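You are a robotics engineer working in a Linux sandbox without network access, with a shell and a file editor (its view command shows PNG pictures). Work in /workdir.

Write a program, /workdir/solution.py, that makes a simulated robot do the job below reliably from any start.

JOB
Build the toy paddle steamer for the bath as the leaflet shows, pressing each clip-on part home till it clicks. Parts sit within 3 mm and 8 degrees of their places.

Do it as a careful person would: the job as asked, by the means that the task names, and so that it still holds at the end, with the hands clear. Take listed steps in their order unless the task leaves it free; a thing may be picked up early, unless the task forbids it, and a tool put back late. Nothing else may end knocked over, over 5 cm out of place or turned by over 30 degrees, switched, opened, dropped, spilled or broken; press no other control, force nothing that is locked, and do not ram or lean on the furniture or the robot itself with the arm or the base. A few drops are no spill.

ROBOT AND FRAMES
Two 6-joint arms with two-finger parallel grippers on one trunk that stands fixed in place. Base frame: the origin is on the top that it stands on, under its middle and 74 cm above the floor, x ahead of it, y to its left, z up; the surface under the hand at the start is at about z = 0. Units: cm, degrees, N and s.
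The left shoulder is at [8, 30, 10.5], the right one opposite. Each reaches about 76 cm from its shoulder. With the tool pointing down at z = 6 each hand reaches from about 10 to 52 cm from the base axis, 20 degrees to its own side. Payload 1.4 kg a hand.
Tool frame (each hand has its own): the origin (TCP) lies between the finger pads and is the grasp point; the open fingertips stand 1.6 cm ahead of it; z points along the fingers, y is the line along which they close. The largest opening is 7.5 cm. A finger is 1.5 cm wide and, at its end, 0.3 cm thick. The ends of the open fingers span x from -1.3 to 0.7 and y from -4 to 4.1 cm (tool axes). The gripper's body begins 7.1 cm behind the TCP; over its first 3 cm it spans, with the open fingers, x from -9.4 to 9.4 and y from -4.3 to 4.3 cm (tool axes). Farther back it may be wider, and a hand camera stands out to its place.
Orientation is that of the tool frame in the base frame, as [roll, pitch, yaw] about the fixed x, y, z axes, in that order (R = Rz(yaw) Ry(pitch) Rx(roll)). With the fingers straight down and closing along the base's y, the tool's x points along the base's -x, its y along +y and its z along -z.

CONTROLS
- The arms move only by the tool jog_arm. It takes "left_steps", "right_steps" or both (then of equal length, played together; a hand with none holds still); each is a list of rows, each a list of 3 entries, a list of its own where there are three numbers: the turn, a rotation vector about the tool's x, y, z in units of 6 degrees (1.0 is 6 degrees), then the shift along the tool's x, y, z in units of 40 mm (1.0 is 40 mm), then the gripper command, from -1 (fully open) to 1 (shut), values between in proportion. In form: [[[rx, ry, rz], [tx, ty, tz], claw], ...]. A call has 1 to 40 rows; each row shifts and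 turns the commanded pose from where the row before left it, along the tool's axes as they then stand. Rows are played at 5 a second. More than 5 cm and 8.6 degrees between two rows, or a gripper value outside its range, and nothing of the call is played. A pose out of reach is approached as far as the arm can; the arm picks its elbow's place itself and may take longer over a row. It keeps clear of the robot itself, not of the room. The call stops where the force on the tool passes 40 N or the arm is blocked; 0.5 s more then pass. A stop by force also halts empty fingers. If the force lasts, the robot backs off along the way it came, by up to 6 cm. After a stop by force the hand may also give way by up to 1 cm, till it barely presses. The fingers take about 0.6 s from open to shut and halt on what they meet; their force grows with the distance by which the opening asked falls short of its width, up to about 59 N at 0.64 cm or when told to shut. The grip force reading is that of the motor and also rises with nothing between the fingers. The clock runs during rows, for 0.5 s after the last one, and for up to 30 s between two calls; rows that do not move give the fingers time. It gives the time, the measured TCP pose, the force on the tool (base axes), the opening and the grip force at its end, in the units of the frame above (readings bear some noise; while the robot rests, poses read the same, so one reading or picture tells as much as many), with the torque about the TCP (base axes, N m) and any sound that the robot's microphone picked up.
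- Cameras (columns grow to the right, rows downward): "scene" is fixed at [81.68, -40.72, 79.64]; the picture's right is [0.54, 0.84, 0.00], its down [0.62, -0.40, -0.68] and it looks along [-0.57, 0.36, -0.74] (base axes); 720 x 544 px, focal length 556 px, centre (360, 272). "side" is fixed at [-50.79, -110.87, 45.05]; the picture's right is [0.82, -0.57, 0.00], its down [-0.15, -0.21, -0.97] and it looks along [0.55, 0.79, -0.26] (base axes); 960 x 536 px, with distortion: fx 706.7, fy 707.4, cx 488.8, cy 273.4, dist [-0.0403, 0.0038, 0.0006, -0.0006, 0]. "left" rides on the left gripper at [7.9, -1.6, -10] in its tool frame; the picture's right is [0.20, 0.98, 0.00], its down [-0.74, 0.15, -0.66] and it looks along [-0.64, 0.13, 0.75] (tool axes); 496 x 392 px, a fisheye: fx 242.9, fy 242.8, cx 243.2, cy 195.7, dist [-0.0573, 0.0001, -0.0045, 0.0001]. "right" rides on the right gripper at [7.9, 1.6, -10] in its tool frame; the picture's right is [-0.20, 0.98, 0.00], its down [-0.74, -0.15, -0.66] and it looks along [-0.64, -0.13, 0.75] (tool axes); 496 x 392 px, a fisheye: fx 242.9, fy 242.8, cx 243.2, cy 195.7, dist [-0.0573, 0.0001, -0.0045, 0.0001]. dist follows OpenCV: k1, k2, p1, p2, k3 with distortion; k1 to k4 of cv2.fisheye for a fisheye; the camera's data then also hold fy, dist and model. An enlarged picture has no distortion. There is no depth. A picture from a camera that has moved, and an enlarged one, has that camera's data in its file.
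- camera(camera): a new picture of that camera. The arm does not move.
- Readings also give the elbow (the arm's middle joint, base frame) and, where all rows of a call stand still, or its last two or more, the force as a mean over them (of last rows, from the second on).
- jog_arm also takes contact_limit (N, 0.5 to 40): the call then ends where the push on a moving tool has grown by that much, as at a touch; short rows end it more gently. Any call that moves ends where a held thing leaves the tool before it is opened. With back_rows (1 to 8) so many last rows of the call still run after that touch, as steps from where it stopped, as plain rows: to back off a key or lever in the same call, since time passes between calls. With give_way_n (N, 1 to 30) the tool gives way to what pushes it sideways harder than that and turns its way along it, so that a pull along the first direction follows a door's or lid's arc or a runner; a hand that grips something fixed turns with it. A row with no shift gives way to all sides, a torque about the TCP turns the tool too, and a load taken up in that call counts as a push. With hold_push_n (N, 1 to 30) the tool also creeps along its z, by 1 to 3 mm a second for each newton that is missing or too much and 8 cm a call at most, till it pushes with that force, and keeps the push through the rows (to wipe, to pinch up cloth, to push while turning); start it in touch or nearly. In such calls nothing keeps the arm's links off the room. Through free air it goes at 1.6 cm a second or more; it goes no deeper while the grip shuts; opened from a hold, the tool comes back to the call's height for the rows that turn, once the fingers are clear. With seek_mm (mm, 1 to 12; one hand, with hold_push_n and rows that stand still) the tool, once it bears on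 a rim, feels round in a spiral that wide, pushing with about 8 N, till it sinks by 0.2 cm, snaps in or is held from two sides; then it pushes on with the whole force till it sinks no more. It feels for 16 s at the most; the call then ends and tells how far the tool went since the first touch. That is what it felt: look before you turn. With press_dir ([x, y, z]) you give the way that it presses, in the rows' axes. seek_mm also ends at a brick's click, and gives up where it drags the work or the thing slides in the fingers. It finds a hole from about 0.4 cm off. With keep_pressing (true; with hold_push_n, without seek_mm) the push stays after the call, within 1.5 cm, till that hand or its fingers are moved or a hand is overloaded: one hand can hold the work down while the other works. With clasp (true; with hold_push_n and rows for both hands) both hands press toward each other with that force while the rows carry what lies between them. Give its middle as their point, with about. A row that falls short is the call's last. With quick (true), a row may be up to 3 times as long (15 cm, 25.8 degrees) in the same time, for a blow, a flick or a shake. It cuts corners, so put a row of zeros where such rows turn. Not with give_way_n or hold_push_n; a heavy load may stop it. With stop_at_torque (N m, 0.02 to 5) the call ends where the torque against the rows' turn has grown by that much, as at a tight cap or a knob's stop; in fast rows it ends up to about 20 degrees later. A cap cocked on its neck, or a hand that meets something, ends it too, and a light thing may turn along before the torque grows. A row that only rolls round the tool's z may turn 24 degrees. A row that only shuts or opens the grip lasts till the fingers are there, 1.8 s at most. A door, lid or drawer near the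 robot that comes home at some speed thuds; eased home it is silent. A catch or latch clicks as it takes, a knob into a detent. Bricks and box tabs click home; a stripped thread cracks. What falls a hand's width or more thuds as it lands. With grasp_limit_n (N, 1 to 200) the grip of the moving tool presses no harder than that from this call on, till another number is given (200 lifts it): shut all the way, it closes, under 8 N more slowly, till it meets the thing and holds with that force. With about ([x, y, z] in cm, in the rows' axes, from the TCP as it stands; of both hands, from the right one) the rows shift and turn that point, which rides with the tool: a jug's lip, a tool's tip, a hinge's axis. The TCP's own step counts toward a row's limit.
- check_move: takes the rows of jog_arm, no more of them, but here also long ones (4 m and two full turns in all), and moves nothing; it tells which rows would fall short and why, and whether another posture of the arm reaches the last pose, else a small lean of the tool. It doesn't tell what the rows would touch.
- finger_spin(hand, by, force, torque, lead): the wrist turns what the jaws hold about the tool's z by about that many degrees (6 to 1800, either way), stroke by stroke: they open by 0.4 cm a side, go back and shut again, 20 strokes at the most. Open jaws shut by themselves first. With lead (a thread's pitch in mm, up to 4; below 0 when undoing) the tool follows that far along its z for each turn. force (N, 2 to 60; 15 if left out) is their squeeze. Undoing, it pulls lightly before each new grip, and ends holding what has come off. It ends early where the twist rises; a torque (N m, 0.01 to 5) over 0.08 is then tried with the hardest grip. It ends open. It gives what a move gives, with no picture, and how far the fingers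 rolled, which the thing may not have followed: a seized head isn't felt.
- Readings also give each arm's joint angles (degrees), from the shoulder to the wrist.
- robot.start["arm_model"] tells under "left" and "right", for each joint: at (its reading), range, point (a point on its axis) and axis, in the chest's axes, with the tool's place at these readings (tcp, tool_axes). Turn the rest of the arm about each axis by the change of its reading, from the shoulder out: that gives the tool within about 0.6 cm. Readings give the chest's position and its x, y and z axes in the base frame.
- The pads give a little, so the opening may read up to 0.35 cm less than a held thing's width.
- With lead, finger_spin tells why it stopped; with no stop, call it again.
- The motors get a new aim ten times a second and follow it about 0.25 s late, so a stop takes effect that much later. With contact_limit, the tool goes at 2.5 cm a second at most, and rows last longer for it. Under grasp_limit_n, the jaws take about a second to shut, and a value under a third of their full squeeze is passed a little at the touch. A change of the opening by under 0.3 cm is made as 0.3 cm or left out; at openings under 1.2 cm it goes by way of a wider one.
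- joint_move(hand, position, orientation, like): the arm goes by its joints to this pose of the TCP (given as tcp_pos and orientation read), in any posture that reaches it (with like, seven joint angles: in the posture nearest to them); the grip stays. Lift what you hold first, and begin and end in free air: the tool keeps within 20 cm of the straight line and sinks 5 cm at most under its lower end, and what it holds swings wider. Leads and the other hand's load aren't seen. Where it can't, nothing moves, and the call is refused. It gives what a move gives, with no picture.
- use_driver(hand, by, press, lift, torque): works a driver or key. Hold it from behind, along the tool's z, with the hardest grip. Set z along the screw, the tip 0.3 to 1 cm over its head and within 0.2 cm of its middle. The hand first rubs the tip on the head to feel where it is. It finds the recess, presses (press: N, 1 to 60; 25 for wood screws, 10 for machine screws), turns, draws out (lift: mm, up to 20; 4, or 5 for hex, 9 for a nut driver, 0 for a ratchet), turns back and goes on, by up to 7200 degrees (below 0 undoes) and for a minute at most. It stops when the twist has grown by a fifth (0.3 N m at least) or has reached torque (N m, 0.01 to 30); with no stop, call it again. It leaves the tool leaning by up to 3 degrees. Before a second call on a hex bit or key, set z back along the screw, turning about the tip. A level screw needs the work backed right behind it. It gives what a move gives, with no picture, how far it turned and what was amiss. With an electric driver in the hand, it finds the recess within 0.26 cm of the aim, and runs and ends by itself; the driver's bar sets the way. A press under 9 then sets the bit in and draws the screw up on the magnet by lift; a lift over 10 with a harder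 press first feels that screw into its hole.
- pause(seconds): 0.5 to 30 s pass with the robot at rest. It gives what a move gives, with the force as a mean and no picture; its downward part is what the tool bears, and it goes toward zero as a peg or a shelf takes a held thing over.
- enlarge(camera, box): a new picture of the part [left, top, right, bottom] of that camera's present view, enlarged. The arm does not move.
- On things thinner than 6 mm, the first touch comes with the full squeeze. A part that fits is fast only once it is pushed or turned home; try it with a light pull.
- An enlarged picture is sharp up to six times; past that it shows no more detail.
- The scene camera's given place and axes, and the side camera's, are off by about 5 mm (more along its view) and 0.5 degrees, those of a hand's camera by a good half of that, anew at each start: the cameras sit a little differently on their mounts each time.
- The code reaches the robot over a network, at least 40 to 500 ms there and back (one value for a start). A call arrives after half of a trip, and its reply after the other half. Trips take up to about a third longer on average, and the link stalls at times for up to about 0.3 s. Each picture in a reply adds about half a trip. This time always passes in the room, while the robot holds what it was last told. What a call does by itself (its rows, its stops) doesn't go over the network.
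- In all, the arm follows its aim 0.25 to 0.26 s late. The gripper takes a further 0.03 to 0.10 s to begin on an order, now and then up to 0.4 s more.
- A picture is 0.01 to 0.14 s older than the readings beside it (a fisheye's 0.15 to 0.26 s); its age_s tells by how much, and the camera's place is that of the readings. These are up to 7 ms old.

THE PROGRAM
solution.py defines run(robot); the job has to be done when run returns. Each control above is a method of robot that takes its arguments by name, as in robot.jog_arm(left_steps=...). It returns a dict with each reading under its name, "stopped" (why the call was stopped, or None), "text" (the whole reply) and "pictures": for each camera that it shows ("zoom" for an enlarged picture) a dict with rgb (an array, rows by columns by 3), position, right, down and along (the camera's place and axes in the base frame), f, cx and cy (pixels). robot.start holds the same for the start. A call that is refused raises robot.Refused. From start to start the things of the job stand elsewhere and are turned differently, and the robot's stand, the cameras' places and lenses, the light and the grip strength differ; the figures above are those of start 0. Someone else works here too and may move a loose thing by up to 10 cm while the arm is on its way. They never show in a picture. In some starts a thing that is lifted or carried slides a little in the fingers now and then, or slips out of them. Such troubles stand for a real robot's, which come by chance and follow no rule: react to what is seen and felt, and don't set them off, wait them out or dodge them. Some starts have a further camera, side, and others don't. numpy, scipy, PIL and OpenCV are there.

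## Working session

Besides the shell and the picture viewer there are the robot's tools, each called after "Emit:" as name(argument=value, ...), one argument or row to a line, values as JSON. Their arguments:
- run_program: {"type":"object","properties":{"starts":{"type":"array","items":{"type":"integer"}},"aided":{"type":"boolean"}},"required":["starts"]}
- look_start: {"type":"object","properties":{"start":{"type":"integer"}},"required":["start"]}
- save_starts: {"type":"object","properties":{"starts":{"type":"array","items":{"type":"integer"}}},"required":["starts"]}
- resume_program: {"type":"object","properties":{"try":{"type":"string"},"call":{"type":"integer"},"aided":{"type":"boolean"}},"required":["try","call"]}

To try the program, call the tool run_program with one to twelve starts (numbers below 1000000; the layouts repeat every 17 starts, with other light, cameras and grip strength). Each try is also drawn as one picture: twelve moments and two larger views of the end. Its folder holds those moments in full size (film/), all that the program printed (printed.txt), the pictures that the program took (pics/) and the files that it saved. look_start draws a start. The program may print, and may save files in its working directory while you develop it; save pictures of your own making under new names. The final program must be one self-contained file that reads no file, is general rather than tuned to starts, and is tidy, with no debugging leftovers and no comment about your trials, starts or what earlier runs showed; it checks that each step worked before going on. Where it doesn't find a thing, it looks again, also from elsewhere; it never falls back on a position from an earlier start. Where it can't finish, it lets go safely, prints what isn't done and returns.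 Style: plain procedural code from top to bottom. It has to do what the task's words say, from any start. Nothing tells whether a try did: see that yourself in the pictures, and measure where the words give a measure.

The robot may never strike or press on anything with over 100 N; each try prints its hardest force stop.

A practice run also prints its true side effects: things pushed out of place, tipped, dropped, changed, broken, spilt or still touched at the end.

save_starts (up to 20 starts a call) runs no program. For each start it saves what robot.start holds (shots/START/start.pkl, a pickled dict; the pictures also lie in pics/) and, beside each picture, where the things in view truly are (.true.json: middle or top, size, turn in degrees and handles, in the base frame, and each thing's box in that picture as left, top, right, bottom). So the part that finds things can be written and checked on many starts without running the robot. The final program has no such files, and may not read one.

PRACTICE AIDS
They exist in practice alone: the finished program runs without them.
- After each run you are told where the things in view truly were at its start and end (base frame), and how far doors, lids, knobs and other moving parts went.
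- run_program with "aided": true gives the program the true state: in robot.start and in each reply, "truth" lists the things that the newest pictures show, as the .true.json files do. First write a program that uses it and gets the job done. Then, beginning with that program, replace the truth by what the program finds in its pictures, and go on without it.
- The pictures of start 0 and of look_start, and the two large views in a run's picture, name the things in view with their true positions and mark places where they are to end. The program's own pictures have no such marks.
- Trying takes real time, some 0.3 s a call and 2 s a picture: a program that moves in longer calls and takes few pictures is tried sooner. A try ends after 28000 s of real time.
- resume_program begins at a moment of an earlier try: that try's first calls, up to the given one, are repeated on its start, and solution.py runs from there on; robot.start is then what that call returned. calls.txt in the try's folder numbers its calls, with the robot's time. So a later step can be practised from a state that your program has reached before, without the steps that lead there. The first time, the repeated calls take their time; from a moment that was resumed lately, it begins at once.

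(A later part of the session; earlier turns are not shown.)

```bash
cd /workdir && wc -l p/*.py && cat p/00_head.py p/40_arm.py p/45_room.py
```

```text
    95 p/00_head.py
   108 p/10_mesh.py
   160 p/20_shapes.py
    29 p/25_parts.py
   202 p/30_fit.py
   200 p/35_search.py
   148 p/40_arm.py
   163 p/45_room.py
   157 p/50_look.py
   257 p/55_survey.py
   192 p/60_grasp.py
   110 p/63_close.py
   366 p/65_hold.py
    92 p/80_job.py
    66 p/85_dev.py
    26 p/90_run.py
  2371 total
"""Builds the toy paddle steamer with two arms, guided by models of its parts that are fitted to camera pictures.

Lengths are in cm and angles in degrees. A pose is a 4x4 matrix. The boat's frame has x toward the bow and z up.
"""
import os
import time
from functools import cache

for _name in ("OPENBLAS_NUM_THREADS", "OMP_NUM_THREADS"):
    os.environ.setdefault(_name, "1")

import cv2
import numpy as np
from scipy.spatial import ConvexHull
from scipy.spatial.transform import Rotation

cv2.setNumThreads(1)


# ---------------------------------------------------------------- poses

def rx(a):
    c, s = np.cos(np.radians(a)), np.sin(np.radians(a))
    return np.array([[1, 0, 0], [0, c, -s], [0, s, c]])


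def ry(a):
    c, s = np.cos(np.radians(a)), np.sin(np.radians(a))
    return np.array([[c, 0, s], [0, 1, 0], [-s, 0, c]])


def rz(a):
    c, s = np.cos(np.radians(a)), np.sin(np.radians(a))
    return np.array([[c, -s, 0], [s, c, 0], [0, 0, 1]])


def pose(R=None, p=(0, 0, 0)):
    T = np.eye(4)
    if R is not None:
        T[:3, :3] = R
    T[:3, 3] = p
    return T


def shift(x, y, z):
    return pose(None, (x, y, z))


def inv(T):
    return pose(T[:3, :3].T, -T[:3, :3].T @ T[:3, 3])


def apply(T, points):
    return np.asarray(points, float) @ T[:3, :3].T + T[:3, 3]


def rot(vector):
    return Rotation.from_rotvec(vector).as_matrix()


def rotvec(R):
    return Rotation.from_matrix(R).as_rotvec()


def angle(R):
    return np.degrees(np.arccos(np.clip((np.trace(R[:3, :3]) - 1) / 2, -1, 1)))


def norm(v):
    return np.linalg.norm(v, axis=-1)


def unit(v):
    return np.asarray(v, float) / np.maximum(norm(v), 1e-12)[..., None]


def turn_between(a, b):
    """The smallest rotation that takes direction a to direction b."""
    axis = np.cross(a, b)
    if norm(axis) < 1e-9:
        return np.eye(3) if np.dot(a, b) > 0 else rot(np.pi * unit(np.cross(a, [0.6, 0.7, 0.4])))
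    return rot(unit(axis) * np.arctan2(norm(axis), np.dot(a, b)))


def nudge(T, d, pivot):
    """T turned by the rotation vector d[:3] about the point pivot, and shifted by d[3:]."""
    R = rot(d[:3])
    return pose(R, pivot - R @ pivot + d[3:]) @ T


def difference(T, T0, local):
    """The turn and the shift of the body's point local that lead from T0 to T."""
    return np.r_[rotvec(T[:3, :3] @ T0[:3, :3].T), apply(T, local) - apply(T0, local)]


# ---------------------------------------------------------------- the arms

# A posture holds the angles of the base, shoulder and elbow and of the wrist's pitch, sway and roll.
SIDE = dict(left=1, right=-1)
LOWEST = np.array([-140, -80, -70, -87, -87, -117])
HIGHEST = np.array([140, 115, 82, 87, 87, 117])
LINKS = np.array([(0, 0, 0), (2, 0, 0), (0, 0, 26.4), (24.5, 0, 6), (7.4, 0, 0), (0, 0, 0)])
AXES = (2, 1, 1, 1, 2, 0)
TOOL = pose(ry(90), (16.63, 0, -4.4))
WIDEST = 7.5

# The errors of an arm's readings: joint offsets, the shoulder's pose, a part that passes as the arm moves on,
# and the pose of the camera's mount about the fingertips. Turns are in radians.
OFFSETS, FOOT, PASSING, MOUNT = (slice(k, k + 6) for k in range(0, 24, 6))
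DOUBT = np.r_[[0.04] * 6, [0.01] * 3, 2.5, 2.5, 0.2, [0.0025] * 3, [0.06] * 3, [0.006] * 3, [0.05] * 3]


def chain(q):
    """The frames of the six joints and of the tool, seen from the shoulder, for one posture or many."""
    q, T, frames = np.radians(q), HERE, []
    for j, axis in enumerate(AXES):
        a, b = (axis + 1) % 3, (axis + 2) % 3
        M = np.zeros(q.shape[:-1] + (4, 4)) + pose(None, LINKS[j])
        M[..., a, a] = M[..., b, b] = np.cos(q[..., j])
        M[..., b, a] = np.sin(q[..., j])
        M[..., a, b] = -M[..., b, a]
        T = T @ M
        frames.append(T)
    return np.stack(frames + [T @ TOOL], -3)


def solve(T):
    """The postures that put the tool at the poses T, seen from the shoulder; they pass a limit where none does."""
    R = T[..., :3, :3] @ TOOL[:3, :3].T
    x, y, z = np.moveaxis(T[..., :3, 3] - R @ TOOL[:3, 3], -1, 0)
    base = np.arctan2(y, x)
    c, s = np.cos(base)[..., None], np.sin(base)[..., None]
    ahead, aside = c * R[..., 0, :] + s * R[..., 1, :], c * R[..., 1, :] - s * R[..., 0, :]
    pitch = np.arctan2(-R[..., 2, 0], ahead[..., 0])
    u, v = np.hypot(x, y) - LINKS[1, 0] - LINKS[4, 0] * np.cos(pitch), z + LINKS[4, 0] * np.sin(pitch)
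    upper, lower, far = norm(LINKS[2]), norm(LINKS[3]), np.hypot(u, v)
    shoulder = np.arctan2(u, v) - np.arccos(np.clip((upper ** 2 + far ** 2 - lower ** 2) / (2 * upper * far), -1, 1))
    forearm = (np.arctan2(upper * np.cos(shoulder) - v, u - upper * np.sin(shoulder))
               + np.arctan2(LINKS[3, 2], LINKS[3, 0]))
    return np.degrees(np.stack([base, shoulder, forearm - shoulder, pitch - forearm,
                                np.arcsin(np.clip(aside[..., 0], -1, 1)),
                                np.arctan2(-aside[..., 2], aside[..., 1])], -1))


def own_side(arm, q):
    """A posture of the left arm, mirrored if the arm is the right one."""
    return q * np.array([SIDE[arm["hand"]], 1, 1, 1, SIDE[arm["hand"]], SIDE[arm["hand"]]], float)


def leeway(q):
    """How far the postures lie inside the joints' limits."""
    return np.minimum(q - LOWEST, HIGHEST - q).min(-1)


def slip(d):
    return pose(rot(d[:3]), d[3:])


def tool_reading(hand, reply):
    R = Rotation.from_euler("xyz", reply[hand + "_orientation"], degrees=True).as_matrix()
    return pose(R, reply[hand + "_tcp_pos"])


def make_arm(world, robot, hand):
    lens = robot.start["pictures"][hand]
    arm = dict(world=world, robot=robot, hand=hand, shoulder=shift(6, 30 * SIDE[hand], 10.5), errors=np.zeros(24),
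               doubt=np.diag(DOUBT ** 2), lens=lens, held=None, located=False, opening=WIDEST,
               camera=inv(tool_reading(hand, robot.start)) @ given_camera(lens))
    read(arm, robot.start)
    arm["aim"] = arm["q"]
    return arm


def read(arm, reply):
    """Takes in the readings of a reply."""
    hand = arm["hand"]
    q = solve(inv(arm["shoulder"]) @ tool_reading(hand, reply))
    keep = np.ones(24)
    keep[PASSING] = np.exp(-norm(q - arm.get("q", q)) / 40)
    arm["errors"] = arm["errors"] * keep
    arm["doubt"] = arm["doubt"] * np.outer(keep, keep) + np.diag((1 - keep ** 2) * DOUBT ** 2)
    arm.update(q=q, gap=reply[hand + "_finger_gap"], force=np.array(reply[hand + "_wrist_force"]), reply=reply, moved=True)


def frames_of(arm, q=None, errors=None):
    """Where the joints and the tool truly are, at the present posture or at others."""
    errors = arm["errors"] if errors is None else errors
    frames = arm["shoulder"] @ slip(errors[FOOT]) @ chain((arm["q"] if q is None else q) + np.degrees(errors[OFFSETS]))
    frames[..., 6, :, :] = frames[..., 6, :, :] @ slip(errors[PASSING])
    return frames


def tool(arm, q=None):
    return frames_of(arm, q)[..., 6, :, :]


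def mount(arm, errors=None):
    """The camera's pose in the tool's frame."""
    return slip((arm["errors"] if errors is None else errors)[MOUNT]) @ arm["camera"]


def posture(arm, T):
    """The joint readings at which the tool truly is at the poses T."""
    errors = arm["errors"]
    return (solve(inv(arm["shoulder"] @ slip(errors[FOOT])) @ T @ inv(slip(errors[PASSING])))
            - np.degrees(errors[OFFSETS]))


def jacobian(arm, point, q=None):
    """How a point that rides with the tool moves, in cm for each radian of each joint."""
    frames = frames_of(arm, q)[..., :6, :, :]
    axes = np.stack([frames[..., j, :3, axis] for j, axis in enumerate(AXES)], -2)
    return np.swapaxes(np.cross(axes, point[..., None, :] - frames[..., :3, 3]), -1, -2)


def between(a, b, cm, degrees):
    """Postures from just after a up to b, so close that the tool shifts and turns by no more than this."""
    T = chain(np.linspace(a, b, 9))[:, 6]
    turn = np.degrees(norm(rotvec(np.swapaxes(T[:-1, :3, :3], 1, 2) @ T[1:, :3, :3])))
    count = int(np.ceil(8.2 * max(norm(np.diff(T[:, :3, 3], axis=0)).max() / cm, turn.max() / degrees, 0.01)))
    return np.linspace(a, b, count + 1)[1:]


def jog(arm, postures, opening=None, cm=4.0, degrees=8.0, rest=1, **options):
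    """Leads the arm's command through the postures, then holds it for rest rows. Tells whether it got there."""
    arm["opening"] = arm["opening"] if opening is None else float(np.clip(opening, 0, WIDEST))
    path = [arm["aim"]]
    for q in postures:
        path.extend(between(path[-1], np.clip(q, LOWEST - 1, HIGHEST + 1), cm, degrees))
    path += [path[-1]] * rest
    T, claw = chain(np.array(path))[:, 6], 1 - 2 * arm["opening"] / WIDEST
    steps = [inv(a) @ b for a, b in zip(T, T[1:])]
    rows = [[(np.degrees(rotvec(D[:3, :3])) / 6).tolist(), (D[:3, 3] / 4).tolist(), claw] for D in steps]
    for k in range(0, len(rows), 40):
        read(arm, arm["robot"].jog_arm(**{arm["hand"] + "_steps": rows[k:k + 40]}, **options))
        arm["world"]["clicks"] += "click" in arm["reply"]["text"]
        if arm["reply"]["stopped"]:
            arm["aim"] = arm["q"]
            return False
    arm["aim"] = path[-1]
    return True


# ---------------------------------------------------------------- keeping clear of things

CELL = 0.2
RINGS = np.array([0, 1, 2, 3, 5, 7, 10, 14, 19, 25, 32])
CORNER, CELLS = np.array([-30.0, -85.0]), (525, 850)


@cache
def skin(kind):
    """Points close together all over a shape."""
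    shape, chance = SHAPES[kind], np.random.default_rng(0)
    faces = np.repeat(shape["F"], np.ceil(shape["area"] / 0.007).astype(int), 0)
    points = (shape["V"][faces] * chance.dirichlet([1, 1, 1], len(faces))[:, :, None]).sum(1)
    return chance.permutation(np.vstack([points, shape["V"]]))


def cells(corner, shape, points):
    ij = np.clip(((points[..., :2] - corner) / CELL).astype(int), 0, np.array(shape[:2]) - 1)
    return ij[..., 0], ij[..., 1]


def pile(corner, heights, points):
    np.maximum.at(heights, cells(corner, heights.shape, points), points[:, 2].astype(np.float32))


def make_field(corner, heights):
    """For each cell of a height map, the greatest heights within rings of growing size."""
    layers = [heights]
    for k in range(1, RINGS[-1] + 1):
        heights = cv2.dilate(heights, cv2.getStructuringElement(cv2.MORPH_CROSS if k % 2 else cv2.MORPH_RECT, (3, 3)))
        if k in RINGS:
            layers.append(heights)
    return dict(corner=corner, layers=np.stack(layers, -1))


def clearance(field, centres, radii):
    """The least gap between each set of balls and the things of the field."""
    above = centres[..., 2:].astype(np.float32) - field["layers"][cells(field["corner"], field["layers"].shape, centres)]
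    across = (np.r_[0, RINGS[:-1] + 0.5] * CELL).astype(np.float32)
    distance = np.sqrt((np.maximum(above, 0) ** 2 + across ** 2).min(-1)) + np.minimum(above[..., 0], 0)
    return (np.minimum(distance, RINGS[-1] * CELL) - radii).min(-1)


def fixed_heights(world):
    """The height map of the table with the board, the leaflet's stand and the robot's own feet."""
    boat, xy = world["boat"], CORNER + CELL * (np.moveaxis(np.indices(CELLS), 0, -1) + 0.5)
    x, y = np.moveaxis((xy - boat[:2, 3]) @ boat[:2, :2], -1, 0)
    low, high = SHAPES["board"]["V"].min(0), SHAPES["board"]["V"].max(0)
    heights = np.where((x > low[0]) & (x < high[0]) & (y > low[1]) & (y < high[1]), BOARD_TOP, 0).astype(np.float32)
    pile(CORNER, heights, apply(boat, skin("board")))
    leaflet = (np.abs(x) < 24) & (y > 9.5)
    heights[leaflet] = np.minimum(1.7 * (y[leaflet] - 9), 34)
    left, right = (frames_of(arm)[0, :2, 3] for arm in world["arms"].values())
    across = unit(left - right)
    xy = (xy - (left + right) / 2) @ np.array([(across[1], -across[0]), across]).T + (6, 0)
    for side in SIDE.values():
        heights[(np.abs(xy - (6, 30 * side)) < (4.2, 10.2)).all(-1)] = 2
        heights[norm(xy - (6, 30 * side)) < 5] = 15
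    heights[norm(xy) < 5.6] = 12
    heights[(np.abs(xy + (10, 0)) < (13, 3)).all(-1)] = 99
    return heights


def room(world, without=None, step=None):
    """The field of all that stands on the table, but for one part; with a step, as it will be when that is due."""
    heights = world["ground"].copy()
    earlier = LEAFLET[:LEAFLET.index(step)] if step else []
    for kind, T in ([(s["kind"], seat_of(world, s)) for s in earlier]
                    + [(part["kind"], part["T"]) for part in world["parts"] if part is not without]):
        if T is not None:
            pile(CORNER, heights, apply(T, skin(kind)))
    return make_field(CORNER, heights)


def own_field(kind, T, floor):
    """The field of one part alone, on a floor of this height."""
    reach = SHAPES[kind]["radius"] + 7
    corner = apply(T, SHAPES[kind]["middle"])[:2] - reach
    heights = np.full((int(2 * reach / CELL),) * 2, floor, np.float32)
    pile(corner, heights, apply(T, skin(kind)))
    return make_field(corner, heights)


def hand_balls():
    """Balls that fill the hand, fingertips first: x, y, z, radius and the share of the opening that they move by."""
    balls = []
    for below in (0.12, 0.45, 0.85, 1.35, 2.0, 2.8, 3.7, 4.8, 6.0, 7.2):
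        z = FINGER[0, 0] - below
        back, front, inner, outer = (np.interp(-z, -FINGER[:, 0], column) for column in FINGER[:, 1:].T)
        r = (outer - inner) / 2
        for x in np.linspace(back + r, front - r, int(np.clip((front - back) / (4 * r) + 1.5, 4, 5))):
            balls += [(x, side * (inner + r), z, r, side / 2) for side in (1, -1)]
    balls += [(-8.9, side * 1.3, -6.6, 1.2, side / 2) for side in (1, -1)]
    balls += [(x, y, -7.7, 1.8, 0) for x in (-8.3, -5.5, -2.7, 0.1) for y in (-3, -1, 1, 3)]
    balls += [(-4.4, 0, z, 3.6, 0) for z in (-11, -14.5)]
    balls += [(x, y, z, r, 0) for x, z, r in ((8.8, -11.2, 2.1), (5.5, -12.5, 1.2), (2, -12.5, 1.2)) for y in (-1.5, 1.5)]
    return np.array(balls)


HAND = hand_balls()


def hand_clearance(field, T, opening, balls=HAND):
    """The clearance of the hand at each of the poses T."""
    local = balls[:, :3] + np.multiply.outer(np.multiply.outer(opening, balls[:, 4]), [0, 1, 0])
    return clearance(field, local @ np.swapaxes(T[:, :3, :3], 1, 2) + T[:, None, :3, 3], balls[:, 3])


def arm_clearance(field, frames):
    """The clearance of the forearm and wrist from the field, and of the hand from its own upper arm."""
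    shoulder, elbow, wrist, hand = (frames[:, j, None, :3, 3] for j in (1, 2, 3, 4))
    balls = np.concatenate([elbow + np.linspace(0, 1, 5)[:, None] * (wrist - elbow), hand], 1)
    T = frames[:, 6]
    ends = np.array([(9, 0, -11), (0, 0, 0), (-8, 0, -7)]) @ np.swapaxes(T[:, :3, :3], 1, 2) + T[:, None, :3, 3]
    share = np.clip(((ends - shoulder) * (elbow - shoulder)).sum(-1, keepdims=True) / norm(LINKS[2]) ** 2, 0, 1)
    return np.minimum(clearance(field, balls, 4.8), norm(ends - shoulder - share * (elbow - shoulder)).min(1) - 7)


def clearance_at(arm, field, q, opening):
    """The clearance of the arm and of what it holds, at each of the postures q."""
    frames = frames_of(arm, q)
    T = frames[:, 6]
    gap = np.minimum(hand_clearance(field, T, opening), arm_clearance(field, frames))
    if arm["held"]:
        kind = arm["held"]["kind"]
        points = apply(arm["held"]["grip"], skin(kind)[:int(80 * SHAPES[kind]["radius"])])
        gap = np.minimum(gap, clearance(field, points @ np.swapaxes(T[:, :3, :3], 1, 2) + T[:, None, :3, 3], 0.1))
    return gap


def raised(arm, q, height):
    """A posture near q with the tool higher by about this much; the tool leans outward where it has to."""
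    for lean in (0, 1, 2, 3):
        T = shift(0, 0, height) @ tool(arm, q)
        T[:3, :3] = rot(-np.radians(lean * height) * frames_of(arm, q)[1, :3, 1]) @ T[:3, :3]
        if leeway(posture(arm, T)) > 0:
            return posture(arm, T)
    return q - [0, 1.3 * height, 0, 0, 0, 0]


def travel(world, arm, goal, opening=None):
    """Takes the arm to a posture by the lowest of some ways that keeps clear of everything."""
    field, start = room(world, arm["held"]), arm["aim"]
    width = arm["gap"] if arm["held"] else max(arm["gap"], opening or 0)
    ends = chain(np.array([start, goal]))[:, 6, :3, 3]
    room_at_ends = clearance_at(arm, field, np.array([start, goal]), width)
    margin = 1.2 if arm["located"] else 1.6
    ways = [[goal]] + [[raised(arm, start, a), raised(arm, goal, b), goal] for a, b in
                       ((2, 2), (5, 2), (2, 5), (5, 5), (10, 5), (5, 10), (10, 10), (16, 16))]
    ways += [[raised(arm, start, h), np.r_[start[0], -15, 15, 45, 0, start[5]], np.r_[goal[0], -15, 15, 45, 0, goal[5]],
              raised(arm, goal, h), goal] for h in (5, 12)]
    tried = []
    for way in ways:
        q = np.vstack([between(a, b, 0.8, 3) for a, b in zip([start] + way, way)])
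        away = norm(chain(q)[:, 6, None, :3, 3] - ends)
        needed = np.minimum(margin, (room_at_ends - 0.3 + 0.25 * away).min(1))
        tried.append(((clearance_at(arm, field, q, width) - needed).min(), way))
        if tried[-1][0] >= 0:
            break
    note("travel", arm["hand"], goal, len(tried), "short %.2f" % max(t[0] for t in tried))  #DEV
    return jog(arm, max(tried, key=lambda t: t[0])[1], opening)
```

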